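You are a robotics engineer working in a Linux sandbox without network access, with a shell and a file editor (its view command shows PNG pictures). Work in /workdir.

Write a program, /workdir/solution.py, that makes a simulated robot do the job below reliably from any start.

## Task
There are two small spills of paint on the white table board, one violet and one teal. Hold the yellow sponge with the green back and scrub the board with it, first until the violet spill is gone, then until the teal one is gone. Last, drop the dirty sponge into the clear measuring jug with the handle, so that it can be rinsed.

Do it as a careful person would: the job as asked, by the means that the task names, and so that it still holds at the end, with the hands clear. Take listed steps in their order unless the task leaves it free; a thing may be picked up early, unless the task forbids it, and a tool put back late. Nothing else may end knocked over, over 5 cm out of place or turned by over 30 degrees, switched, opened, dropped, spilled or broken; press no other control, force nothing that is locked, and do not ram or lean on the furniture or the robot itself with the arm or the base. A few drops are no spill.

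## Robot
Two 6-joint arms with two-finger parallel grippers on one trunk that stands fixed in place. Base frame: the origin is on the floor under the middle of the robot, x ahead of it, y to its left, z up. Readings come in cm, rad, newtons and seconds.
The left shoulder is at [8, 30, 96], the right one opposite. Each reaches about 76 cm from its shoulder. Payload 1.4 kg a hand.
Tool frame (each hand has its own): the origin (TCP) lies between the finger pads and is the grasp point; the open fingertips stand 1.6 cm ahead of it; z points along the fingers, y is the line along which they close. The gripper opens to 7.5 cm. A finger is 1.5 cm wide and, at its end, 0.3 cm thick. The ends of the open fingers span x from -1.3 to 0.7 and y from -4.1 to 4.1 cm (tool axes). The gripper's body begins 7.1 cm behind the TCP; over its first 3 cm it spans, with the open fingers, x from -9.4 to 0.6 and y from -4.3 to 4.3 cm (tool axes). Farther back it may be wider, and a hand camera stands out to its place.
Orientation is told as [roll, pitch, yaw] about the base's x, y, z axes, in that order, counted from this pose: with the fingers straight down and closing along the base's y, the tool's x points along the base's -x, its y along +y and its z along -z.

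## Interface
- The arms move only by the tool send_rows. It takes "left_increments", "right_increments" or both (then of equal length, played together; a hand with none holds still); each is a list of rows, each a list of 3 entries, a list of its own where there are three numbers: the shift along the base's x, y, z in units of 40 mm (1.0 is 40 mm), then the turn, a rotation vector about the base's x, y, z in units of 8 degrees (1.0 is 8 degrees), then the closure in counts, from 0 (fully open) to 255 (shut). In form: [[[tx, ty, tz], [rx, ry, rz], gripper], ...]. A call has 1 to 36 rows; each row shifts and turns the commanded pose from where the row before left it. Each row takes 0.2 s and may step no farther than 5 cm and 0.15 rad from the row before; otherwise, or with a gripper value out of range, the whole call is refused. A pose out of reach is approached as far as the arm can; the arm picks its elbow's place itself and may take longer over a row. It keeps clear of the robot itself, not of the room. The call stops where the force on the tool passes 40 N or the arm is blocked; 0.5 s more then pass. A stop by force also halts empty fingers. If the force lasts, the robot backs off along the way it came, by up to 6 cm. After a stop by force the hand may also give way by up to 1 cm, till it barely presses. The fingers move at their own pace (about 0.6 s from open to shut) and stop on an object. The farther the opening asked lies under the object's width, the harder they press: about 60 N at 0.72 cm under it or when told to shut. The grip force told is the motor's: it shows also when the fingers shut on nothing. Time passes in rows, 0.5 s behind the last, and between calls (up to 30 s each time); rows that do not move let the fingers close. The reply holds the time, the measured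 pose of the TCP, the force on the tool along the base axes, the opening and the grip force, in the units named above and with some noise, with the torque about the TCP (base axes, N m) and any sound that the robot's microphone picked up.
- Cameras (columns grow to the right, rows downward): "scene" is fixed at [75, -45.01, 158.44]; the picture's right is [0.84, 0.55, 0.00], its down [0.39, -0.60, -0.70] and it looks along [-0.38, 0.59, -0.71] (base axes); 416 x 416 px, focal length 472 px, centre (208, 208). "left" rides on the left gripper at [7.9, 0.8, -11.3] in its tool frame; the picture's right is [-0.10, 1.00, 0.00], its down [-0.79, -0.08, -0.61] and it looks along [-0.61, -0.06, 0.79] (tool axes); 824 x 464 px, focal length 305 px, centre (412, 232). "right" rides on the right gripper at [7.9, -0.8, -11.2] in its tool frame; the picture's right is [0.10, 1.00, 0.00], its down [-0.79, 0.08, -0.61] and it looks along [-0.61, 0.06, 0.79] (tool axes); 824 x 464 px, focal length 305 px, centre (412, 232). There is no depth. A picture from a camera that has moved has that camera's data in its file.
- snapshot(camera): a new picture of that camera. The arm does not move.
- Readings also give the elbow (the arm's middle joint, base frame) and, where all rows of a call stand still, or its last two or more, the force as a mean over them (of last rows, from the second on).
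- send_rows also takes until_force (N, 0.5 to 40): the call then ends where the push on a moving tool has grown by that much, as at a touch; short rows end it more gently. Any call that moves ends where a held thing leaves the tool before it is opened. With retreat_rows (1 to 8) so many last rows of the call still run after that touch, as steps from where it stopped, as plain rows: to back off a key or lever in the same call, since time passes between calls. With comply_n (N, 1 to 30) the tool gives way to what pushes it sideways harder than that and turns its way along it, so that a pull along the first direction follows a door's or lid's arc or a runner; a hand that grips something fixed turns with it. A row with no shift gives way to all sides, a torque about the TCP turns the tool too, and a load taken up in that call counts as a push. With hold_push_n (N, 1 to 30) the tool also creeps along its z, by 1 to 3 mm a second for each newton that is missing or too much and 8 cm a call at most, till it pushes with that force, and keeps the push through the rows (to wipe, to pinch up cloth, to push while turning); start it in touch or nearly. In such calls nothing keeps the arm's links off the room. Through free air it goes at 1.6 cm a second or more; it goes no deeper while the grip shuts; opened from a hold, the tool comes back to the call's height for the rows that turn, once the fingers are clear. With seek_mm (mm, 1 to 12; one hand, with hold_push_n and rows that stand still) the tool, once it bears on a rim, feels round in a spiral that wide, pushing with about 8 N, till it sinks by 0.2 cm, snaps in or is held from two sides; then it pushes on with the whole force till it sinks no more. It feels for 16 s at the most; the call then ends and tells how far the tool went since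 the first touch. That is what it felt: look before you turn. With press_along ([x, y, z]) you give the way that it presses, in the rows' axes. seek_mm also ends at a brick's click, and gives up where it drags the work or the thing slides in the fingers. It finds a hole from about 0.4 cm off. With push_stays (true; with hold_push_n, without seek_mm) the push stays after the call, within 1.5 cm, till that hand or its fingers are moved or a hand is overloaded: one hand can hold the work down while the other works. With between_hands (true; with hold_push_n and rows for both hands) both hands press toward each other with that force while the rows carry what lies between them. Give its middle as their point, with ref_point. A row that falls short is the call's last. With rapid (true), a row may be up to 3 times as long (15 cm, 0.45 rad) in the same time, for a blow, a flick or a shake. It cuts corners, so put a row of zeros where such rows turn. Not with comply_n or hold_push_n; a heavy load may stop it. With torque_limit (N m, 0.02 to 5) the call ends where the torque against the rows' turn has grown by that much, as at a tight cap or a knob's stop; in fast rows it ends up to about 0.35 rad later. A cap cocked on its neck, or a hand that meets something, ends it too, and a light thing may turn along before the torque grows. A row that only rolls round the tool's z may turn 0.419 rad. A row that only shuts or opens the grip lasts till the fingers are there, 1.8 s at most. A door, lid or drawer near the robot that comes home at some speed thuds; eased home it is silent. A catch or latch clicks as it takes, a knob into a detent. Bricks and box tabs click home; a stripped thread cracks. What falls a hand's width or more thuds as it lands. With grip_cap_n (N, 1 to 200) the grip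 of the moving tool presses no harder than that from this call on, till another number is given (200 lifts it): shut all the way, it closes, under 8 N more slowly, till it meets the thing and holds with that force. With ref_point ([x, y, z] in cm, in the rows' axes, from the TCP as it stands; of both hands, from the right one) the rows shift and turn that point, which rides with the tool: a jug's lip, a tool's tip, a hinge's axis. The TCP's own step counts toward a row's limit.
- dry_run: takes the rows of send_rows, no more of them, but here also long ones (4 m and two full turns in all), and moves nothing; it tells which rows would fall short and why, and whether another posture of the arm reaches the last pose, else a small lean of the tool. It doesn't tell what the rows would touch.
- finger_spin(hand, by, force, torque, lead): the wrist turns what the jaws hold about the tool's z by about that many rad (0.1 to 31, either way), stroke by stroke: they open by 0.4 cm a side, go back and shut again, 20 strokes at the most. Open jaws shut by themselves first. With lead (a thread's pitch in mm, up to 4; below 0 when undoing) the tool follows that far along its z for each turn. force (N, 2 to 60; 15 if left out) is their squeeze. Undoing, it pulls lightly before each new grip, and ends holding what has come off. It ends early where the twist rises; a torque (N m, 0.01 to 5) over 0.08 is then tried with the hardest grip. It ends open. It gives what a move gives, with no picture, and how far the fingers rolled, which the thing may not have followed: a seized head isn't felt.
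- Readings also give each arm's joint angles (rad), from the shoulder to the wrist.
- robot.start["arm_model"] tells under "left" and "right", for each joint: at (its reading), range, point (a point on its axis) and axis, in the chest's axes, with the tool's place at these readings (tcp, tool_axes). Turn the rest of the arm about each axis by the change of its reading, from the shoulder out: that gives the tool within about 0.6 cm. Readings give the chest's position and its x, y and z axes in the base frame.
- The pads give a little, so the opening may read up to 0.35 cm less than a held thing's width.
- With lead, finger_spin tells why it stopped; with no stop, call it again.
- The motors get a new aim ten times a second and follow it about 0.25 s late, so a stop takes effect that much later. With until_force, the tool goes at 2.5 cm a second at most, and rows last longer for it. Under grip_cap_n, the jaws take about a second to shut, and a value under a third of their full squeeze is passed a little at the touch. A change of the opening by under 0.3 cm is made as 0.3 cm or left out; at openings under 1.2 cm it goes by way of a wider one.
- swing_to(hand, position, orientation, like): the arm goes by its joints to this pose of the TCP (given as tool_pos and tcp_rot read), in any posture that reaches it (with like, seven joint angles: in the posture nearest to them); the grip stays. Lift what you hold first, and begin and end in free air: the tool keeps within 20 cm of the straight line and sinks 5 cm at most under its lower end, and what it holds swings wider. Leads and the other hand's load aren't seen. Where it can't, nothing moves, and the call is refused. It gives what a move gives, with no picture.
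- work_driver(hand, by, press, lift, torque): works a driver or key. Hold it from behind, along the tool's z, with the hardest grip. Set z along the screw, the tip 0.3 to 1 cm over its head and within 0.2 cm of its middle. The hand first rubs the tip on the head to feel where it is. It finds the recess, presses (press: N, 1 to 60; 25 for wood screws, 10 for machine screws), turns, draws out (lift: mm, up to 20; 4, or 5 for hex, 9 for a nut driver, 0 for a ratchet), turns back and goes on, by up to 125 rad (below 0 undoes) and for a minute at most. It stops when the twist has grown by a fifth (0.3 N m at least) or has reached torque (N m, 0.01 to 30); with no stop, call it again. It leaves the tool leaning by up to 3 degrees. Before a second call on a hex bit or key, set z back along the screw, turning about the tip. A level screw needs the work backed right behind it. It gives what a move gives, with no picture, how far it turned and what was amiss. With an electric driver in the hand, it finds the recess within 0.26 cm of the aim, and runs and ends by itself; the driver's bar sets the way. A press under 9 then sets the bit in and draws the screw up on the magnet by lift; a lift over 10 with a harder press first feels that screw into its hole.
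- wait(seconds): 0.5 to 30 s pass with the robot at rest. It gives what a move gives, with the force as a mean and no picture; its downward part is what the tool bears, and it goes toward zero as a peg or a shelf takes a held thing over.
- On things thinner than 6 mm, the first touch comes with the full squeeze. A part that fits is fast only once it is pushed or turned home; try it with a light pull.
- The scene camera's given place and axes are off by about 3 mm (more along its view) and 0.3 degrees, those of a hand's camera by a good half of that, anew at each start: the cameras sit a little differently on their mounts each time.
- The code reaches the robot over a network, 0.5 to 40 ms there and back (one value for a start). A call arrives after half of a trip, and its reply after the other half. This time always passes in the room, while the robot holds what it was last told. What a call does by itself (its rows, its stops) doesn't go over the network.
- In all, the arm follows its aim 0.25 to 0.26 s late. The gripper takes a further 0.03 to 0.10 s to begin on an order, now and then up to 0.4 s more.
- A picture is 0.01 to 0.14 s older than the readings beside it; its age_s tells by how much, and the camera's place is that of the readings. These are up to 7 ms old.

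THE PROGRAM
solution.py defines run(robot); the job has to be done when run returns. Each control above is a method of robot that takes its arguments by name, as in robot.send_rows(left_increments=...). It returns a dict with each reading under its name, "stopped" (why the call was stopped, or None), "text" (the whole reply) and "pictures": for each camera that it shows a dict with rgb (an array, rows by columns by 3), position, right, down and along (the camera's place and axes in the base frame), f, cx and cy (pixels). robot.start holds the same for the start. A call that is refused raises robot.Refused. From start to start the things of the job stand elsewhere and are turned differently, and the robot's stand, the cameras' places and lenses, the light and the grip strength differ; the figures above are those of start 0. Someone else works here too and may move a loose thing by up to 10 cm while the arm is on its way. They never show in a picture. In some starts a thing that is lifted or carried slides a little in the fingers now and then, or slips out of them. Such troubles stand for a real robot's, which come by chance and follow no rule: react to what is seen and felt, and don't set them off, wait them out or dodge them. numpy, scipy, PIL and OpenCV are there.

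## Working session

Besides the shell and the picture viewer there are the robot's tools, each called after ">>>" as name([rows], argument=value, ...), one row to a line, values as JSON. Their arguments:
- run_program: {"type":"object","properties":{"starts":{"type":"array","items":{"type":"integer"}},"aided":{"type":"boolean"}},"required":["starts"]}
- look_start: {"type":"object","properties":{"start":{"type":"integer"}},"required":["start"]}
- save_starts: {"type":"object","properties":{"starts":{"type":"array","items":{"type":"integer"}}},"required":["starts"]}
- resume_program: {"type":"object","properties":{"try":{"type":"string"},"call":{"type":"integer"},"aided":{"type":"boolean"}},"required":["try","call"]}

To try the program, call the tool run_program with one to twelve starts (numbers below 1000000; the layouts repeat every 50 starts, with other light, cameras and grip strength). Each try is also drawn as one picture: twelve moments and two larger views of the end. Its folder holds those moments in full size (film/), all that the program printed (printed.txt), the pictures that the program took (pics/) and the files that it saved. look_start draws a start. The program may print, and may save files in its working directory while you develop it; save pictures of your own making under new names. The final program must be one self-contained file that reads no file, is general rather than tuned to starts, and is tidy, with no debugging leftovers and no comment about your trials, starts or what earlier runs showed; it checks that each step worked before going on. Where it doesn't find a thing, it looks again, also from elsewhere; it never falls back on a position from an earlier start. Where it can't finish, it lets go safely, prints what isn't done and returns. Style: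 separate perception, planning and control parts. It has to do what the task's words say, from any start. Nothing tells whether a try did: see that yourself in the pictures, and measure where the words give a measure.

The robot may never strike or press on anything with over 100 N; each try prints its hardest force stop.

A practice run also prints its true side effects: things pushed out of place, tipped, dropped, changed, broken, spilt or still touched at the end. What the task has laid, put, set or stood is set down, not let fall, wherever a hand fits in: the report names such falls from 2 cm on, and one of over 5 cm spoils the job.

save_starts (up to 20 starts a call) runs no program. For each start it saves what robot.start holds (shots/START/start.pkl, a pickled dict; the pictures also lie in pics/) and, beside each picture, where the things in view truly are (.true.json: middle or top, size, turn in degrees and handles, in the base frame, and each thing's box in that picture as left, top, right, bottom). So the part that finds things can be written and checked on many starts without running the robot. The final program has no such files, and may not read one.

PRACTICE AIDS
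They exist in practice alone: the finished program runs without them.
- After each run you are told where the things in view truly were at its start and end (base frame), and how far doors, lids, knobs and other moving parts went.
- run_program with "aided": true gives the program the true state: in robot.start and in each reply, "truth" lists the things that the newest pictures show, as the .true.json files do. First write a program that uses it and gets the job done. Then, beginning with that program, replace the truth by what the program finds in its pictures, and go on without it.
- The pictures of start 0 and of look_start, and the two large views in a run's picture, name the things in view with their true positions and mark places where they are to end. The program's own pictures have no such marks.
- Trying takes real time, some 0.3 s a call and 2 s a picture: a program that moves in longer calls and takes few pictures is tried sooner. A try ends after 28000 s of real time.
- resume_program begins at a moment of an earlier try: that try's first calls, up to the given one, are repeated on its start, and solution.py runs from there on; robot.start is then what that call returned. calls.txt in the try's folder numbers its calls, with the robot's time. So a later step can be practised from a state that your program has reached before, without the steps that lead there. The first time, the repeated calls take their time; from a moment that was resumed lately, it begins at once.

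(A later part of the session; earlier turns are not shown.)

```bash
cd /workdir && ls && wc -l src/*.py && cat src/a_head.py src/b_perception.py
```

```text
build.sh
cal1.py
cal2.py
cal3.py
dev_tail.py
devlib.py
ed.py
exp_base.py
jug1.py
jug2.py
jug3.py
lg.sh
montage.py
mp.py
mq.py
ov.py
perc.py
pics
pv.py
runs
shots
solution.py
spfit.py
src
start0
t_kin.py
t_perc.py
t_plan.py
t_rem.py
tmp
  119 src/a_head.py
  471 src/b_perception.py
  292 src/c_planning.py
  427 src/d_control.py
 1309 total
"""Scrub the violet and then the teal spill off the board, and drop the sponge into the jug.

Lengths are in cm and angles in rad. A pose is a 4 x 4 matrix in the base frame as the
scene camera sees it. The arms' own readings are centimetres and degrees off that frame,
so each arm is calibrated on the things that its hand camera sees.
"""
from contextlib import suppress
from dataclasses import dataclass, replace
from functools import cached_property
from itertools import product

import cv2
import numpy as np
from scipy.ndimage import grey_dilation
from scipy.optimize import least_squares
from scipy.spatial.distance import cdist
from scipy.spatial.transform import Rotation

BOARD_Z = 76.0
WORK_AREA = (22.0, 86.0, -42.0, 42.0)       # x from, x to, y from, y to
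SPONGE_SIZE = np.array([9.1, 6.15, 3.2])
SPONGE_BACK = 0.9                           # thickness of the green layer
JUG_HEIGHT = 14.5
JUG_FOOT_RADIUS, JUG_RIM_RADIUS, JUG_SPOUT_RADIUS = 4.95, 6.0, 7.2
RIM_Z = BOARD_Z + JUG_HEIGHT
OPEN = 7.5                                  # the widest opening of the fingers
COLOURS = ("violet", "teal")
UP = np.array([0.0, 0.0, 1.0])
deg = np.radians


class Setback(Exception):
    """A step did not work out; it may be tried again after a fresh look."""


# ======================================================================================
# Geometry
# ======================================================================================

def pose(axes=np.eye(3), position=(0.0, 0.0, 0.0)):
    matrix = np.eye(4)
    matrix[:3, :3], matrix[:3, 3] = axes, position
    return matrix


def turn(vector):
    return cv2.Rodrigues(np.asarray(vector, float))[0]


def carry(frame, points):
    return np.asarray(points) @ frame[:3, :3].T + frame[:3, 3]


def carry_balls(frame, balls):
    """Balls, as rows of x, y, z and radius, taken from a frame's own axes to the base's."""
    return np.column_stack([carry(frame, balls[:, :3]), balls[:, 3]])


def unit(vectors):
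    return vectors / (np.linalg.norm(vectors, axis=-1, keepdims=True) + 1e-9)


def moved(frame, shift, spin=(0.0, 0.0, 0.0)):
    """The pose shifted, and turned about its own origin, along the base axes."""
    return pose(turn(spin) @ frame[:3, :3], frame[:3, 3] + shift)


def step_between(start, end):
    """The shift and the rotation vector that take one pose to the other."""
    spin = Rotation.from_matrix(end[:3, :3] @ start[:3, :3].T).as_rotvec()
    return end[:3, 3] - start[:3, 3], spin


def is_near(first, second, distance, angle):
    shift, spin = step_between(first, second)
    return np.linalg.norm(shift) <= distance and np.linalg.norm(spin) <= angle


def interpolate(start, end, distance, angle):
    """Poses on the straight way to the end, no farther apart than the given steps."""
    shift, spin = step_between(start, end)
    count = int(max(np.linalg.norm(shift) / distance, np.linalg.norm(spin) / angle)) + 1
    return [moved(start, shift * k / count, spin * k / count) for k in range(1, count + 1)]


def heading(angle):
    return np.stack([np.cos(angle), np.sin(angle), np.zeros_like(angle)], -1)


def on_board(xy, height=0.0):
    return np.insert(np.asarray(xy, float), 2, BOARD_Z + height, axis=-1)


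def hand_axes(yaw, tilt, lean=0.0):
    """Tool axes for fingers that point down, then swing by tilt towards the heading yaw."""
    return turn(UP * yaw) @ turn([0, -tilt, 0]) @ turn([lean, 0, 0]) @ np.diag([-1.0, 1.0, -1.0])


def box_corners(half):
    return np.array(list(product((-1, 1), repeat=3))) * half


def square_grid(centre, radius, step):
    offsets = np.arange(-radius, radius + step / 2, step)
    return np.stack(np.meshgrid(centre[0] + offsets, centre[1] + offsets, indexing="ij"), -1)


def sight_blocked(eye, rays, balls):
    """Which of the sight lines pass through a ball."""
    towards = balls[:, :3] - eye
    tangent = np.sum(towards ** 2, axis=1) - balls[:, 3] ** 2
    return (rays @ towards[tangent > 0].T > np.sqrt(tangent[tangent > 0])).any(-1)


def in_work_area(xy):
    x0, x1, y0, y1 = WORK_AREA
    return (x0 <= xy[..., 0]) & (xy[..., 0] <= x1) & (y0 <= xy[..., 1]) & (xy[..., 1] <= y1)


# ======================================================================================
# Perception
# ======================================================================================

def disc(radius):
    return cv2.getStructuringElement(cv2.MORPH_ELLIPSE, (2 * radius + 1, 2 * radius + 1))


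def grown(mask, radius):
    return cv2.dilate(mask.astype(np.uint8), disc(radius)) > 0


def despeckled(mask):
    return cv2.morphologyEx(mask.astype(np.uint8), cv2.MORPH_OPEN, np.ones((3, 3))) > 0


def blobs(mask, least_pixels):
    count, labels, stats, _ = cv2.connectedComponentsWithStats(mask.astype(np.uint8))
    return [labels == k for k in range(1, count) if stats[k, cv2.CC_STAT_AREA] >= least_pixels]


def pixels_of(mask):
    return np.argwhere(mask)[:, ::-1] + 0.5


def camera_pose(picture):
    return pose(np.column_stack([picture[name] for name in ("right", "down", "along")]), picture["position"])


class View:
    """A picture with its camera's pose, and balls that stand for the arms in its way."""

    def __init__(self, picture, frame, balls):
        self.frame, self.eye, self.balls = frame, frame[:3, 3], balls
        self.rgb = np.asarray(picture["rgb"])
        self.focal = picture["f"]
        self.centre = np.array([picture["cx"], picture["cy"]])

    def depth(self, points):
        return (points - self.eye) @ self.frame[:3, 2]

    def project(self, points):
        local = (points - self.eye) @ self.frame[:3, :3]
        return self.centre + self.focal * local[..., :2] / np.maximum(local[..., 2:], 0.5)

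    def rays(self, pixels):
        flat = (pixels - self.centre) / self.focal
        return unit(flat @ self.frame[:3, :2].T + self.frame[:3, 2])

    def at_height(self, pixels, z):
        rays = self.rays(pixels)
        return self.eye + rays * (z - self.eye[2]) / np.minimum(rays[..., 2:], -1e-3)

    def sample(self, image, points):
        """The image's values at a 2-D array of points; NaN outside the picture."""
        pixels = (self.project(points) - 0.5).astype(np.float32)
        return cv2.remap(image, pixels[..., 0], pixels[..., 1], cv2.INTER_LINEAR,
                         borderValue=(np.nan,) * 3)

    @cached_property
    def colour(self):
        """The picture scaled so that the board is a neutral white of about 1."""
        few = self.rgb[::4, ::4].reshape(-1, 3).astype(np.float32)
        high, low = few.max(1), few.min(1)
        pale = few[(low > 0.75 * high) & (high > 90) & (high < 252)]
        pale = pale if len(pale) > 50 else few
        white = np.median(pale[pale.sum(1) >= np.median(pale.sum(1))], 0)
        return cv2.GaussianBlur((self.rgb + np.float32(2)) / (white + 2), (0, 0), 0.7)

    @cached_property
    def hsv(self):
        return cv2.split(cv2.cvtColor(self.colour, cv2.COLOR_RGB2HSV))

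    @cached_property
    def green(self):
        hue, saturation, value = self.hsv
        return despeckled((hue > 85) & (hue < 168) & (saturation > 0.2) & (value > 0.08))

    @cached_property
    def sponge_coloured(self):
        hue, saturation, value = self.hsv
        yellow = (hue > 42) & (hue <= 85) & (saturation > 0.33) & (value > 0.15)
        both = (yellow | self.green).astype(np.uint8)
        return despeckled(cv2.morphologyEx(both, cv2.MORPH_CLOSE, np.ones((3, 3))))

    @cached_property
    def dark(self):
        """Pixels of the robot's dark grey."""
        _, saturation, value = self.hsv
        return despeckled((value < 0.36) & (saturation < 0.25) & ~self.sponge_coloured)

    @cached_property
    def blocked(self):
        """Pixels that the arms may cover."""
        height, width = self.rgb.shape[:2]
        pixels = np.dstack(np.meshgrid(np.arange(2, width, 4), np.arange(2, height, 4)))
        coarse = sight_blocked(self.eye, self.rays(pixels), self.balls)
        return cv2.resize(coarse.astype(np.uint8), (width, height), interpolation=cv2.INTER_NEAREST) > 0

    @cached_property
    def log_colour(self):
        """The logarithm of the colour; NaN where the arms or the sponge are in the way."""
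        hidden = self.blocked | grown(self.sponge_coloured, 2)
        return np.where(hidden[..., None], np.float32(np.nan), np.log(self.colour))

    @cached_property
    def shade_slope(self):
        """The gradient of the log brightness, per pixel."""
        shade = cv2.GaussianBlur(self.log_colour.mean(2), (3, 3), 0.6)
        return np.dstack([cv2.Sobel(shade, -1, 1, 0), cv2.Sobel(shade, -1, 0, 1)]) / 8

    def board_map(self, grid):
        """The log colour of the board at a grid of places, as seen from straight above."""
        return self.sample(self.log_colour, on_board(grid))

    def covered(self, places, surface, radius):
        """Which places are seen through, or just past, a thing with these points on it."""
        balls = np.column_stack([surface, np.full(len(surface), radius)])
        return sight_blocked(self.eye, unit(places - self.eye), balls)


# ---- The sponge ----------------------------------------------------------------------

def rounded_slab(bottom, top, radius=0.6, bevel=0.18):
    """Points on a layer of the sponge, in the sponge's own axes (z towards its back)."""
    arc = np.linspace(0, np.pi / 2, 4)
    rings = ((bottom, bevel), (bottom + bevel, 0), (top - bevel, 0), (top, bevel))
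    return np.array([[sx * (SPONGE_SIZE[0] / 2 - radius + (radius - inset) * np.cos(a)),
                      sy * (SPONGE_SIZE[1] / 2 - radius + (radius - inset) * np.sin(a)), z]
                     for (z, inset), sx, sy, a in product(rings, (-1, 1), (-1, 1), arc)])


SEAM_Z = SPONGE_SIZE[2] / 2 - SPONGE_BACK
WHOLE_SLAB = rounded_slab(-SPONGE_SIZE[2] / 2, SPONGE_SIZE[2] / 2)
GREEN_SLAB = rounded_slab(SEAM_Z, SPONGE_SIZE[2] / 2)
YELLOW_SLAB = rounded_slab(-SPONGE_SIZE[2] / 2, SEAM_Z)
WAYS_TO_LIE = (np.eye(3), turn([np.pi, 0, 0]), turn([np.pi / 2, 0, 0]), turn([0, np.pi / 2, 0]))


@dataclass(frozen=True)
class Sponge:
    frame: np.ndarray       # at its middle, with z upwards when it rests on the board
    lie: np.ndarray         # its own axes within that frame

    @property
    def centre(self):
        return self.frame[:3, 3]

    @property
    def half(self):
        return np.abs(self.lie) @ SPONGE_SIZE / 2

    @property
    def corners(self):
        return carry(self.frame, box_corners(self.half))

    def carried(self, frame):
        return replace(self, frame=frame @ self.frame)

    def turned(self, angle):
        """The same sponge, described in a frame that is turned about its z."""
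        spin = turn(UP * angle)
        return Sponge(self.frame @ pose(spin), spin.T @ self.lie)

    def outlines(self, view):
        """Hulls in the picture of the whole and of the nearer layer; and if that is green."""
        own = self.frame @ pose(self.lie)
        green_nearer = (view.eye - self.centre) @ own[:3, 2] > SEAM_Z
        slabs = (WHOLE_SLAB, GREEN_SLAB if green_nearer else YELLOW_SLAB)
        hulls = [view.project(carry(own, slab)) for slab in slabs]
        return [h[cv2.convexHull(h.astype(np.float32), returnPoints=False)[:, 0]]
                for h in hulls], green_nearer


def distance_outside(hull, points):
    normals = unit(np.roll(hull, -1, 0) - hull)[:, ::-1] * [1, -1]
    if np.sum((hull.mean(0) - hull) * normals) > 0:
        normals = -normals
    return (points @ normals.T - np.sum(hull * normals, 1)).max(1)


class SpongePatch:
    """A green and yellow patch of a picture, to which the sponge's shape is fitted."""

    def __init__(self, view, mask):
        self.view, self.mask = view, mask
        self.green = mask & view.green
        self.middle = pixels_of(mask).mean(0)

    @cached_property
    def edges(self):
        """Free outline points of the whole, of its yellow part and of its green part."""
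        cut_off = grown(self.view.dark, 3)
        cut_off[:2], cut_off[-2:], cut_off[:, :2], cut_off[:, -2:] = True, True, True, True
        found = []
        for mask in (self.mask, despeckled(self.mask & ~self.green), self.green):
            lines = cv2.findContours(mask.astype(np.uint8), cv2.RETR_EXTERNAL, cv2.CHAIN_APPROX_NONE)[0]
            line = max(lines, key=len)[:, 0] if lines else np.zeros((0, 2), int)
            line = line[~cut_off[line[:, 1], line[:, 0]]]
            found.append(line[::1 + len(line) // 200] + 0.5)
        return found

    def agreement(self, sponge):
        """The share (0 to 1) of the pixels on which the shape and the patch agree."""
        (whole, layer), green_nearer = sponge.outlines(self.view)
        drawn = np.zeros(self.mask.shape, np.uint8)
        for hull, green in ((whole, not green_nearer), (layer, green_nearer)):
            cv2.fillConvexPoly(drawn, np.round((hull - 0.5) * 8).astype(np.int32), 1 + int(green), shift=3)
        counted = self.mask | ((drawn > 0) & ~self.view.dark)
        return np.mean(drawn[counted] == self.mask[counted] * (1 + self.green[counted]))

    def fit(self, guess, lift_spread, tilt_spread):
        """The pose near the guess whose outlines lie best on those of the patch."""
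        spread = np.array([5.0, 5.0, lift_spread, tilt_spread, tilt_spread, 0.5])
        layer_edge = self.edges[1 + int(guess.outlines(self.view)[1])]

        def candidate(change):
            return replace(guess, frame=moved(guess.frame, change[:3], change[3:]))

        def misfit(change):
            (whole, layer), _ = candidate(change).outlines(self.view)
            return np.concatenate([distance_outside(whole, self.edges[0]) + 0.5,
                                   distance_outside(layer, layer_edge) + 0.5, change / spread])

        change = np.zeros(6)
        for softness in (15.0, 1.0):
            change = least_squares(misfit, change, loss="soft_l1", f_scale=softness,
                                   x_scale=np.minimum(spread, [1, 1, 1, 0.1, 0.1, 0.1]), max_nfev=25).x
        return candidate(change)

    def resting_sponge(self):
        """The best fit among the ways in which the sponge can rest on the board."""
        fits = []
        for lie in WAYS_TO_LIE:
            centre = self.view.at_height(self.middle, BOARD_Z + Sponge(np.eye(4), lie).half[2])
            guesses = [Sponge(pose(turn(UP * yaw), centre), lie) for yaw in deg(np.arange(0, 360, 20))]
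            fits.append(self.fit(max(guesses, key=self.agreement), 0.005, 0.001))
            if self.agreement(fits[-1]) > 0.85:
                break
        return max(fits, key=self.agreement)


def green_patches(view):
    patches = [SpongePatch(view, mask) for mask in blobs(view.sponge_coloured, 60)]
    return [patch for patch in patches if patch.green.sum() > 0.03 * patch.mask.sum()]


def sponge_patches(view):
    """Patches over the work area that have about the sponge's size and some of its green."""
    patches = []
    for patch in green_patches(view):
        place = view.at_height(patch.middle, BOARD_Z + 2)
        area = patch.mask.sum() * (view.depth(place) / view.focal) ** 2
        if in_work_area(place) and 8 < area < 160:
            patches.append(patch)
    return patches


def find_sponge(view, least_agreement=0.75):
    """The sponge where it rests on the board, or None."""
    fits = [(patch, patch.resting_sponge()) for patch in sponge_patches(view)]
    scored = [(patch.agreement(sponge), sponge) for patch, sponge in fits]
    score, sponge = max(scored, key=lambda pair: pair[0], default=(0, None))
    return sponge if score >= least_agreement else None


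def track_sponge(view, expected, least_agreement=0.8):
    """The sponge's full pose as a hand camera sees it near the expected one, or None."""
    distance = np.linalg.norm(expected.centre - view.eye)
    for patch in sorted(green_patches(view), key=lambda p: -p.green.sum())[:4]:
        shift = view.eye + distance * view.rays(patch.middle) - expected.centre
        if np.linalg.norm(shift) < 2.0 + 0.2 * distance:
            guess = max(expected, replace(expected, frame=moved(expected.frame, shift)), key=patch.agreement)
            sponge = patch.fit(guess, 3.0, 0.1)
            if patch.agreement(sponge) >= least_agreement:
                return sponge
    return None


# ---- The paint -----------------------------------------------------------------------

MAP_STEP = 0.15


@dataclass(frozen=True)
class Spill:
    centre: np.ndarray
    radius: float
    whole: bool             # seen with nothing in the way


def tint(log_colour, colour):
    """How strongly a log colour leans towards violet or teal."""
    red, green, blue = np.moveaxis(log_colour, -1, 0)
    if colour == "violet":
        return np.minimum(blue - green, 3 * (red - green) + 0.03)
    return np.minimum(green - red, 1.5 * (blue - red)) - 2 * np.maximum(np.abs(blue - green) - 0.2, 0)


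def find_spill(view, colour):
    """The puddle of that colour on the white board, or None.

    Glare can whiten all but a puddle's edge, so the hull of the tinted pixels is taken.
    """
    x0, x1, y0, y1 = WORK_AREA
    grid = square_grid([(x0 + x1) / 2, (y0 + y1) / 2], max(x1 - x0, y1 - y0) / 2, MAP_STEP)
    board = view.board_map(grid)
    unseen = np.isnan(board[..., 0])
    board = np.nan_to_num(board)
    strength = tint(board, colour) * in_work_area(grid)
    white = (board.min(2) > -0.55) & (np.ptp(board, axis=2) < 0.16)
    tinted = (strength > 0.07) & (board.max(2) > -1.6)
    best, best_weight = None, 0.0
    for blob in blobs(grown(tinted, 4), 400):
        hull = cv2.convexHull(np.argwhere(blob & tinted)[:, ::-1].astype(np.int32))
        inside = cv2.fillConvexPoly(np.zeros(blob.shape, np.uint8), hull, 1) > 0
        ring = grown(inside, 12) & ~grown(inside, 5) & ~unseen
        area = inside.sum() * MAP_STEP ** 2
        weight = np.minimum(strength[blob & tinted], 0.4).sum()
        if 5 < area < 70 and ring.any() and white[ring].mean() > 0.7 and weight > best_weight:
            centre = grid[inside].mean(0)
            radius = np.linalg.norm(grid[inside] - centre, axis=1).max()
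            if radius < 6.5:
                best, best_weight = Spill(centre, radius, not unseen[grown(inside, 3)].any()), weight
    return best


def smooth_known(values, known, sigma):
    weight = cv2.GaussianBlur(known.astype(np.float32), (0, 0), sigma) + 1e-6
    total = cv2.GaussianBlur(np.where(known[..., None], values, 0).astype(np.float32), (0, 0), sigma)
    return total / weight[..., None]


def paint_left(before, after, spill, colour, grid):
    """Masks on the grid: where paint or a smear is left, and where that could be judged.

    The board is compared with a picture from before the scrubbing, with the puddle painted
    out, so that old stains and shadows do not count.
    """
    old, new = before.board_map(grid), after.board_map(grid)
    around = np.linalg.norm(grid - spill.centre, axis=-1) < spill.radius + 1.2
    bare = smooth_known(old, (old.min(2) > -0.9) & ~around, 1.5 / MAP_STEP)
    odd = around & ~(np.abs(old - bare).max(2) < 0.05)
    puddle = grown(sum(blobs(odd, 1.5 / MAP_STEP ** 2), np.zeros_like(odd)), 2)
    known = (old.min(2) > -0.9) & ~puddle
    judged = ~grown(np.isnan(new[..., 0]) | ~(known | puddle), 3)
    old = np.where(known[..., None], old, bare)
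    new = cv2.GaussianBlur(np.where(np.isnan(new), old, new), (0, 0), 1.0)
    old = cv2.GaussianBlur(old, (0, 0), 1.0)
    new -= smooth_known(new - old, judged & (np.abs(new - old).max(2) < 0.3), 4.0 / MAP_STEP)
    slack = disc(int(0.6 / MAP_STEP))
    darker = cv2.erode(old.mean(2), slack) - new.mean(2)
    tinted = tint(new, colour) - cv2.dilate(tint(old, colour), slack)
    return judged & ((darker > 0.05) | (tinted > 0.05)), judged


def find_remains(befores, afters, spill, colour, jug):
    """What scrubbing has left, largest first, and which share of the spill's place was in sight."""
    grid = square_grid(spill.centre, 12.0, MAP_STEP)
    distance = np.linalg.norm(grid - spill.centre, axis=-1)
    marks = seen = np.zeros(distance.shape, bool)
    for before, after in zip(befores, afters):
        clear = ~after.covered(on_board(grid), jug.surface, 1.5) & (distance < 10.5)
        mask, judged = paint_left(before, after, spill, colour, grid)
        marks, seen = marks | (mask & clear), seen | (judged & clear)
    found = [Spill(grid[blob].mean(0), MAP_STEP * np.sqrt(blob.sum() / np.pi), True)
             for blob in blobs(marks, 0.12 / MAP_STEP ** 2)]
    return sorted(found, key=lambda mark: -mark.radius), seen[distance < spill.radius + 1].mean()


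# ---- The jug -------------------------------------------------------------------------

HANDLE_LINE = np.vstack([np.linspace([6.3, 11.2], [8.9, 11.2], 5),      # radius and height
                         np.linspace([9.7, 10.2], [9.6, 4.0], 10)])
HANDLE_HALF_WIDTH, HANDLE_HALF_THICKNESS = 1.0, 0.4


def jug_radius(height):
    return JUG_FOOT_RADIUS + (JUG_RIM_RADIUS - JUG_FOOT_RADIUS) * height / JUG_HEIGHT


def round_axis(axis, angle, radius, height):
    """Points at these angles, radii and heights round upright axes on the board."""
    return np.stack(np.broadcast_arrays(axis[..., 0] + radius * np.cos(angle),
                                        axis[..., 1] + radius * np.sin(angle), BOARD_Z + height), -1)


@dataclass(frozen=True)
class Jug:
    axis: np.ndarray
    handles: np.ndarray     # the headings in which the handle may point

    @cached_property
    def surface(self):
        """Points on the wall, and wherever the handle and the spout may be."""
        heights, handles = np.linspace(0, JUG_HEIGHT, 9)[:, None], self.handles[:, None]
        parts = [round_axis(self.axis, deg(np.arange(0, 360, 15)), jug_radius(heights), heights),
                 round_axis(self.axis, handles + np.pi, JUG_SPOUT_RADIUS, JUG_HEIGHT)]
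        parts += [round_axis(self.axis, handles + aside, *(HANDLE_LINE[::2].T + 0.6)) for aside in (-0.1, 0.1)]
        return np.vstack([part.reshape(-1, 3) for part in parts])


def edge_marks(view, curves):
    """Per curve, from -1 to 1: how much of it runs on a picture edge that is darker on its left.

    Also tells which share of the curve is in sight.
    """
    normals = unit(np.gradient(view.project(curves), axis=1))[..., ::-1] * [-1, 1]
    slope = view.sample(view.shade_slope, curves)
    marks = np.sum(unit(slope) * normals, -1) ** 5 * np.minimum(np.linalg.norm(slope, axis=-1) / 0.015, 1)
    return np.nan_to_num(marks).mean(1), np.isfinite(marks).mean(1)


def jug_scores(view, places):
    """How well the jug's outline fits at each place, up to 1.

    Each layer of the clear wall darkens what lies behind it by a few per cent, in a sharp step.
    """
    towards = view.eye[:2] - places
    azimuth = np.arctan2(towards[:, 1:], towards[:, :1])
    grazing = jug_radius(view.eye[2] - BOARD_Z) / np.linalg.norm(towards, axis=1, keepdims=True)
    spread = np.arccos(np.minimum(grazing, 0.95))
    arc, side = np.linspace(-1, 1, 14), np.linspace(0.08, 0.92, 8) * JUG_HEIGHT
    score = seen = 0.0
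    for weight, angle, height in ((0.22, spread * arc, 0.0),                    # the foot
                                  (0.18, spread, side), (0.18, -spread, side[::-1]),
                                  (0.27, np.pi + (np.pi - spread) * arc, JUG_HEIGHT),
                                  (-0.15, 0.8 * spread * arc, JUG_HEIGHT)):     # the near rim
        marks, share = edge_marks(view, round_axis(places[:, None], azimuth + angle, jug_radius(height), height))
        score, seen = score + weight * marks, seen + abs(weight) * share
    return score / np.maximum(seen, 0.75)


def handle_scores(view, axis, headings):
    """How well the handle's two edges fit at each heading."""
    line = round_axis(axis, headings[:, None], *HANDLE_LINE.T)
    across = unit(np.cross(np.gradient(line, axis=1), line - view.eye))
    broadside = np.abs(np.sum(across * heading(headings[:, None] + np.pi / 2), -1, keepdims=True))
    across *= HANDLE_HALF_THICKNESS + (HANDLE_HALF_WIDTH - HANDLE_HALF_THICKNESS) * broadside
    return (edge_marks(view, line - across)[0] - edge_marks(view, line + across)[0]) / 2


def find_jug(views, near=None):
    """The jug where the views agree on it, or None. The first view is trusted most."""
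    x0, x1, y0, y1 = WORK_AREA
    centre, radius = ([(x0 + x1) / 2, (y0 + y1) / 2], (y1 - y0) / 2) if near is None else (near, 14.0)
    grid = square_grid(centre, radius, 0.5)
    maps = [jug_scores(view, grid.reshape(-1, 2)).reshape(grid.shape[:2]) * in_work_area(grid) for view in views]
    votes = sum(np.maximum(cv2.dilate(scores, disc(3)) - 0.2, 0) for scores in maps)
    places = square_grid(grid.reshape(-1, 2)[votes.argmax()], 3.0, 0.1).reshape(-1, 2)
    scores = np.array([jug_scores(view, places) for view in views])
    axes, weights = places[scores.argmax(1)], np.maximum(scores.max(1) - 0.3, 0)
    if weights.sum() < 0.2:
        return None
    headings = deg(np.arange(0, 360, 4))
    handle = sum(grey_dilation(handle_scores(view, axis, headings), 3, mode="wrap")
                 for view, axis, weight in zip(views, axes, weights) if weight > 0)
    weights[0] *= 3
    return Jug(np.average(axes, axis=0, weights=weights ** 2), headings[handle >= handle.max() - 0.2])


def is_sponge_in_jug(views, jug):
    """Whether two views or more see the sponge's colours low in the jug, and none sees it outside."""
    inside, sightings = on_board(jug.axis, 4.5), 0
    for view in views:
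        rays = [view.rays(pixels_of(mask).mean(0)) for mask in blobs(view.sponge_coloured, 25)]
        sightings += any(np.linalg.norm(np.cross(ray, inside - view.eye)) < 3.5 for ray in rays)
    resting = find_sponge(views[0], 0.8)
    return sightings >= 2 and not (resting and np.linalg.norm(resting.centre[:2] - jug.axis) > 7.5)
```

```bash
cd /workdir && cat src/c_planning.py
```

```text
# ======================================================================================
# Planning
# ======================================================================================

BARRED = 1000.0         # the cost from which on a pose cannot be used
HOVER = 7.0             # how high above the board the hand and its load travel, at the least
SCRUB_RADIUS = 4.5
SQUEEZED_OUT = 0.6      # how far the pinch pushes the sponge along the fingers
FINGER_BALLS = np.array([[-0.3, 0.2, 0.9, 0.9], [-0.5, 0.5, -0.7, 1.1], [-0.6, 0.8, -2.4, 1.3],
                         [-0.7, 1.1, -4.3, 1.5], [-0.8, 1.3, -6.3, 1.8], [-2.6, 0.7, -2.4, 1.4],
                         [-4.2, 1.0, -4.9, 2.0], [-6.6, 1.0, -5.8, 1.7], [-8.5, 0.9, -6.9, 1.6]])
BODY_BALLS = np.array([[-1.2, y, -8.6, 2.3] for y in (-3.0, 0.0, 3.0)]
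                      + [[-6.0, y, -8.8, 3.4] for y in (-2.0, 2.0)]
                      + [[-4.3, 0.0, -12.5, 4.0], [-4.3, 0.0, -17.0, 4.0], [-10.0, 0.0, -16.6, 4.0],
                         [1.5, 0.0, -13.5, 1.6], [4.8, 0.0, -13.0, 1.6], [8.4, 0.0, -12.2, 2.2]])


def pinch_opening(sponge):
    """The opening that squashes the sponge to about half its width, for a firm hold."""
    return 1.04 * sponge.half[1]


def hand_balls(held=None):
    """Balls in tool axes that fill the hand, its camera and the sponge that it may hold."""
    finger = FINGER_BALLS + [0, (OPEN if held is None else pinch_opening(held)) / 2, 0, 0]
    balls = [BODY_BALLS, finger, finger * [1, -1, 1, 1]]
    if held is not None:
        middles = list(product(*(np.linspace(1 - half, half - 1, int(half) + 1) for half in held.half)))
        balls.append(np.column_stack([carry(held.frame, middles), np.full(len(middles), 1.45)]))
    return np.vstack(balls)


@dataclass(frozen=True)
class Sighting:
    """The directions, in a hand camera's axes, in which known places were seen."""
    angles: np.ndarray
    places: np.ndarray
    directions: np.ndarray


class Kinematics:
    """An arm's joints, with the offsets that make their readings agree with the world."""

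    def __init__(self, start, side):
        model = start["arm_model"][side]
        chest = pose(np.transpose(start["chest axes"]), start["chest position"])
        self.joints = [k for k, axis in enumerate(model["axis"]) if any(axis)]
        self.rest, self.limits, points, axes = (np.array(model[key], float)[self.joints]
                                                for key in ("at", "range", "point", "axis"))
        self.points, self.axes = carry(chest, points), unit(axes) @ chest[:3, :3].T
        self.tool = chest @ pose(np.transpose(model["tool_axes"]), model["tcp"])
        self.camera = np.linalg.inv(self.tool) @ camera_pose(start["pictures"][side])
        self.base, shoulder, elbow, forearm_end, side_joint, roll_joint = self.points
        wrist = roll_joint + self.axes[5] * ((side_joint - roll_joint) @ self.axes[5])
        self.wrist = carry(np.linalg.inv(self.tool), wrist)
        self.shoulder = complex(np.hypot(*(shoulder - self.base)[:2]), (shoulder - self.base)[2])
        self.lengths = np.linalg.norm(np.diff([shoulder, elbow, forearm_end, wrist], axis=0), axis=1)
        self.signs = np.sign(self.axes[range(6), [2, 1, 1, 1, 0, 2]])
        self.zeros = self.rest - self.signs * self.posture(self.tool)
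        self.limits[2, 0] = self.zeros[2] + 0.2         # the elbow is kept from straightening
        self.offsets, self.shift, self.sightings = np.zeros(6), np.zeros(3), []

    def posture(self, tool):
        """Azimuth, shoulder, elbow bend and the three wrist angles for a pose of the tool.

        The bend is negative where the pose is out of reach.
        """
        upper, fore, link = self.lengths
        wrist = carry(tool, self.wrist) - self.base
        azimuth = np.arctan2(wrist[1], wrist[0])
        hand = hand_axes(0.0, 0.0) @ tool[:3, :3].T @ turn(UP * azimuth)
        pitch, side, roll = (np.arctan2(hand[2, 0], hand[2, 2]), -np.arcsin(np.clip(hand[2, 1], -1, 1)),
                             np.arctan2(hand[0, 1], hand[1, 1]))
        reach = complex(np.hypot(*wrist[:2]), wrist[2]) + 1j * link * np.exp(-1j * pitch) - self.shoulder
        cosine = (abs(reach) ** 2 - upper ** 2 - fore ** 2) / (2 * upper * fore)
        bend = np.arccos(max(cosine, -1.0)) if cosine < 1 else 1 - cosine
        shoulder = -np.angle(reach) - np.angle(upper + fore * np.exp(1j * bend))
        return np.array([azimuth, shoulder, bend, pitch - shoulder - bend, side, roll])

    def solve(self, tool):
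        """The joint readings at which the tool truly has this pose."""
        return self.zeros + self.signs * self.posture(pose(tool[:3, :3], tool[:3, 3] - self.shift)) - self.offsets

    def margin(self, tool):
        """The least angle that a joint has left at this pose; negative when out of range."""
        angles = self.solve(tool)
        return min(np.min(angles - self.limits[:, 0]), np.min(self.limits[:, 1] - angles),
                   angles[2] + self.offsets[2] - self.limits[2, 0])

    def links(self, angles):
        frames = [np.eye(4)]
        for point, axis, angle in zip(self.points, self.axes, angles - self.rest):
            spin = turn(axis * angle)
            frames.append(frames[-1] @ pose(spin, point - spin @ point))
        return frames[1:]

    def read_pose(self, angles):
        """The tool's pose as the robot itself reckons it."""
        return self.links(angles)[-1] @ self.tool

    def true_pose(self, angles):
        return moved(self.read_pose(angles + self.offsets), self.shift)

    def balls(self, angles, held=None):
        """Balls that fill the whole arm."""
        joints = [carry(link, point) + self.shift
                  for link, point in zip(self.links(angles + self.offsets), self.points)]
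        middles = np.vstack([np.linspace(a, b, 7) for a, b in zip(joints[1:3], joints[2:4])])
        return np.vstack([np.column_stack([middles, np.full(len(middles), 5.0)]),
                          carry_balls(self.true_pose(angles), hand_balls(held))])

    def calibrate(self, sightings):
        """Fit the joint offsets and a small shift of the base to all that was sighted so far."""
        self.sightings += sightings
        spread = np.repeat([deg(3.5), 0.7], [6, 3])

        def misfit(values):
            self.offsets, self.shift = values[:6], values[6:]
            errors = [values / spread]
            for sighting in self.sightings:
                local = carry(np.linalg.inv(self.true_pose(sighting.angles) @ self.camera), sighting.places)
                noise = deg(0.3) + 0.15 / np.linalg.norm(local, axis=1, keepdims=True)
                errors.append(((unit(local) - sighting.directions) / noise).ravel())
            return np.concatenate(errors)

        misfit(least_squares(misfit, np.zeros(9), loss="soft_l1", f_scale=2.0, x_scale=spread).x)


@dataclass(frozen=True)
class Plan:
    cost: float
    tool: np.ndarray
    sponge: Sponge = None       # for a grasp: the sponge, with x along the hand's heading
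    radii: np.ndarray = None    # for scrubbing: the room to move, in twelve directions


def cheapest(plans):
    return min(plans, key=lambda plan: plan.cost)


def shortfall(value, ample):
    return BARRED * (1 - value / ample) if value < 0 else max(0.0, 1 - value / ample) ** 2


def backed_off(tool, distance):
    return moved(tool, -distance * tool[:3, 2])


def grasp_pose(sponge, tilt, lean=0.0):
    depth = 0.8 if sponge.half[2] < 2 else 1.8
    return sponge.frame @ pose(hand_axes(0.0, tilt, lean), UP * (sponge.half[2] - depth))


def held_in(tool, sponge, forward=SQUEEZED_OUT):
    """The sponge in tool axes once the pads have centred it, squared it and pushed it forward."""
    inside = np.linalg.inv(tool) @ sponge.frame
    along, across = unit(inside[:3, 0] * [1, 0, 1]), np.array([0.0, 1.0, 0.0])
    axes = np.column_stack([along, across, np.cross(along, across)])
    return replace(sponge, frame=pose(axes, inside[:3, 3] * [1, 0, 1] + [0, 0, forward]))


def holding_over(held, place, yaw, height=0.0):
    """The tool's pose that holds the sponge level at this height above a place."""
    return pose(turn(UP * yaw), on_board(place, held.half[2] + height)) @ np.linalg.inv(held.frame)


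def spiral(plan):
    """Poses that rub on the spot first, then sweep ever wider and come back in."""
    laps = np.linspace(0, 9, 9 * 18 + 1)
    angles = 2 * np.pi * laps
    room = np.interp(angles, deg(np.arange(0, 360, 30)), plan.radii, period=2 * np.pi)
    radii = np.interp(laps, [0, 0.5, 2, 5, 7.5, 8.7, 9], np.array([0, 0.45, 0.55, 1, 1, 0.5, 0]) * SCRUB_RADIUS)
    return [moved(plan.tool, shift) for shift in np.minimum(radii, room)[:, None] * heading(angles)]


class Planner:
    """Chooses poses for one arm that it can reach and that keep clear of the jug."""

    def __init__(self, kinematics, jug):
        self.kinematics, self.jug = kinematics, jug

    def bearing(self, place):
        towards = place[:2] - self.kinematics.base[:2]
        return np.arctan2(towards[1], towards[0])

    def risk(self, tool, balls, gap=0.5):
        """The cost of a pose by how near it comes to the joints' limits, the board and the jug."""
        balls = carry_balls(tool, balls)
        body = balls[:len(BODY_BALLS)]
        cost = shortfall(self.kinematics.margin(tool), 0.3)
        cost += shortfall(np.min(body[:, 2] - body[:, 3]) - BOARD_Z - 2.0, 2.0)
        if self.jug is not None:
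            room = np.min(cdist(balls[:, :3], self.jug.surface).min(1) - balls[:, 3])
            cost += 2 * shortfall(room - gap, 3.0)
        return cost

    def route(self, start, goal, held, over_jug):
        """Waypoints to the goal: straight if that is safe, else higher and nearer to the robot."""
        balls, low, high = hand_balls(held), BOARD_Z + HOVER - 1, RIM_Z + 3

        def lifted(tool, floor, pull=0.0):
            lowest = np.min(carry(tool, balls[:, :3])[:, 2] - balls[:, 3])
            return moved(tool, UP * max(floor - lowest, 0.0) - pull * heading(self.bearing(tool[:3, 3])))

        def cost(waypoints):
            legs = zip([start] + waypoints, waypoints)
            return sum(0.1 + self.risk(tool, balls, 1.5) for leg in legs for tool in interpolate(*leg, 3.0, 0.2))

        routes = []
        for floor, pull in product([high] if over_jug else [low, RIM_Z - 3, high], (0.0, 5.0, 12.0)):
            first, last = lifted(start, floor, pull), lifted(goal, floor, pull)
            routes += [[first, last, goal], [first, lifted(goal, low), goal]]
            if not over_jug:
                routes.append([lifted(start, low), last, goal])
        return min(routes, key=cost)

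    def calibration_poses(self, sponge):
        """Poses from which the hand camera sees the sponge closely, from different sides."""
        poses = []
        for yaw, tilt, lean in deg([[0, 25, 0], [45, 25, 0], [0, 12, 20], [0, 42, 0], [0, 12, -20],
                                    [-45, 25, 0], [0, 0, 0]]):
            axes = hand_axes(self.bearing(sponge.centre) + yaw, tilt, lean)
            options = [pose(axes, sponge.centre + axes @ [1.5, 0.0, -distance]) for distance in (13, 17, 21)]
            poses += [tool for tool in options if self.risk(tool, hand_balls(), 3.0) < BARRED][:1]
        return poses

    def grasp(self, sponge, use):
        """The best grasp across the sponge; use(held) is the cost of working with that hold."""
        plans, balls = [], hand_balls()
        sides = [sponge.turned(angle) for angle in deg([0, 90, 180, 270])]
        for tilt in deg([18, 24, 30, 36]):
            for side in (side for side in sides if 2 * side.half[1] < OPEN):
                tools = {lean: grasp_pose(side, tilt, lean) for lean in deg([0, -5, 5, -10, 10])}
                best = cheapest(Plan(abs(tilt - deg(23)) * 4 + (lean / deg(6)) ** 2
                                     + sum(self.risk(backed_off(tool, back), balls) for back in (0, 4, 9)),
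                                     tool, side) for lean, tool in tools.items())
                if best.cost < BARRED:
                    best = replace(best, cost=best.cost + use(held_in(tools[0.0], side)))
                plans.append(best)
        return cheapest(plans)

    def scrub(self, held, place):
        """The pose on or just beside the place that leaves the sponge the most room to circle."""
        surface, balls, best = self.jug.surface[:, :2], hand_balls(held), Plan(BARRED, None)
        ways_out = (unit(place - surface[np.linalg.norm(surface - place, axis=1).argmin()]),
                    -heading(self.bearing(place))[:2])
        shifts = [np.zeros(2)] + [distance * way for distance in (1.2, 2.4, 4.0) for way in ways_out]
        for shift, swing in product(shifts, deg([0, 20, -20, 40, -40, 65, -65, 90, -90])):
            cost = shift @ shift + abs(swing)
            tool = holding_over(held, place + shift, self.bearing(place) + swing)
            if cost < best.cost:
                cost += self.risk(tool, balls, 1.2) + self.risk(moved(tool, UP * 4), balls, 1.2)
            if cost < best.cost:
                radii = np.array([next((radius for radius in np.arange(SCRUB_RADIUS, 0, -0.75)
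                                        if self.risk(moved(tool, radius * way), balls, 1.8) < BARRED), 0.0)
                                  for way in heading(deg(np.arange(0, 360, 30)))])
                best = cheapest([best, Plan(cost + np.mean((SCRUB_RADIUS - radii) ** 2), tool, radii=radii)])
        return best

    def inspection(self, held, site, places, scene_eye):
        """A pose over one of the places from which the hand and scene cameras see the site."""
        grid = square_grid(site, 8.0, 2.0).reshape(-1, 2)
        points = on_board(grid[np.linalg.norm(grid - site, axis=1) <= 8.0])
        plans, balls = [], hand_balls(held)
        for place, swing in product(places, deg([0, 25, -25, 50, -50, 75, -75])):
            tool = holding_over(held, place, self.bearing(place) + swing, HOVER + 2)
            camera = tool @ self.kinematics.camera
            local = carry(np.linalg.inv(camera), points)
            arm = self.kinematics.balls(self.kinematics.solve(tool), held) + [0, 0, 0, 0.5]
            by_hand = (np.all(np.abs(local[:, :2]) < local[:, 2:] * [1.25, 0.7], axis=1)
                       & ~sight_blocked(camera[:3, 3], unit(points - camera[:3, 3]), arm))
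            by_scene = ~sight_blocked(scene_eye, unit(points - scene_eye), arm + [0, 0, 0, 1.5])
            plans.append(Plan(self.risk(tool, balls, 2.0) + 8 * np.mean(~by_hand) + 3 * np.mean(~by_scene)
                              + np.linalg.norm(local, axis=1).mean() / 10 + 0.3 * abs(swing), tool))
        return cheapest(plans)

    def drop(self, held):
        """The pose that holds the sponge steeply, with its lower end in the jug's mouth."""
        plans, balls = [], hand_balls()
        for swing, tilt, dip in product(deg([0, 12, -12, 24, -24, 36, -36]), deg(np.arange(50, 95, 8)),
                                        (2.0, 0.8, -0.5)):
            axes = hand_axes(self.bearing(self.jug.axis) + swing, tilt)
            corners = held.corners @ axes.T
            lower_end = corners[np.argsort(corners[:, 2])[:4]]
            aim = 0.6 * corners.mean(0) + 0.4 * lower_end.mean(0)
            tool = pose(axes, [*(self.jug.axis - aim[:2]), RIM_Z - dip - corners[:, 2].min()])
            footprint = np.linalg.norm((corners - corners.mean(0))[:, :2], axis=1).max()
            plans.append(Plan(self.risk(tool, balls, 1.0) + self.risk(moved(tool, UP * 5), balls)
                              + 3 * footprint - 0.5 * dip + abs(swing) - 13, tool))
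        return cheapest(plans)
```

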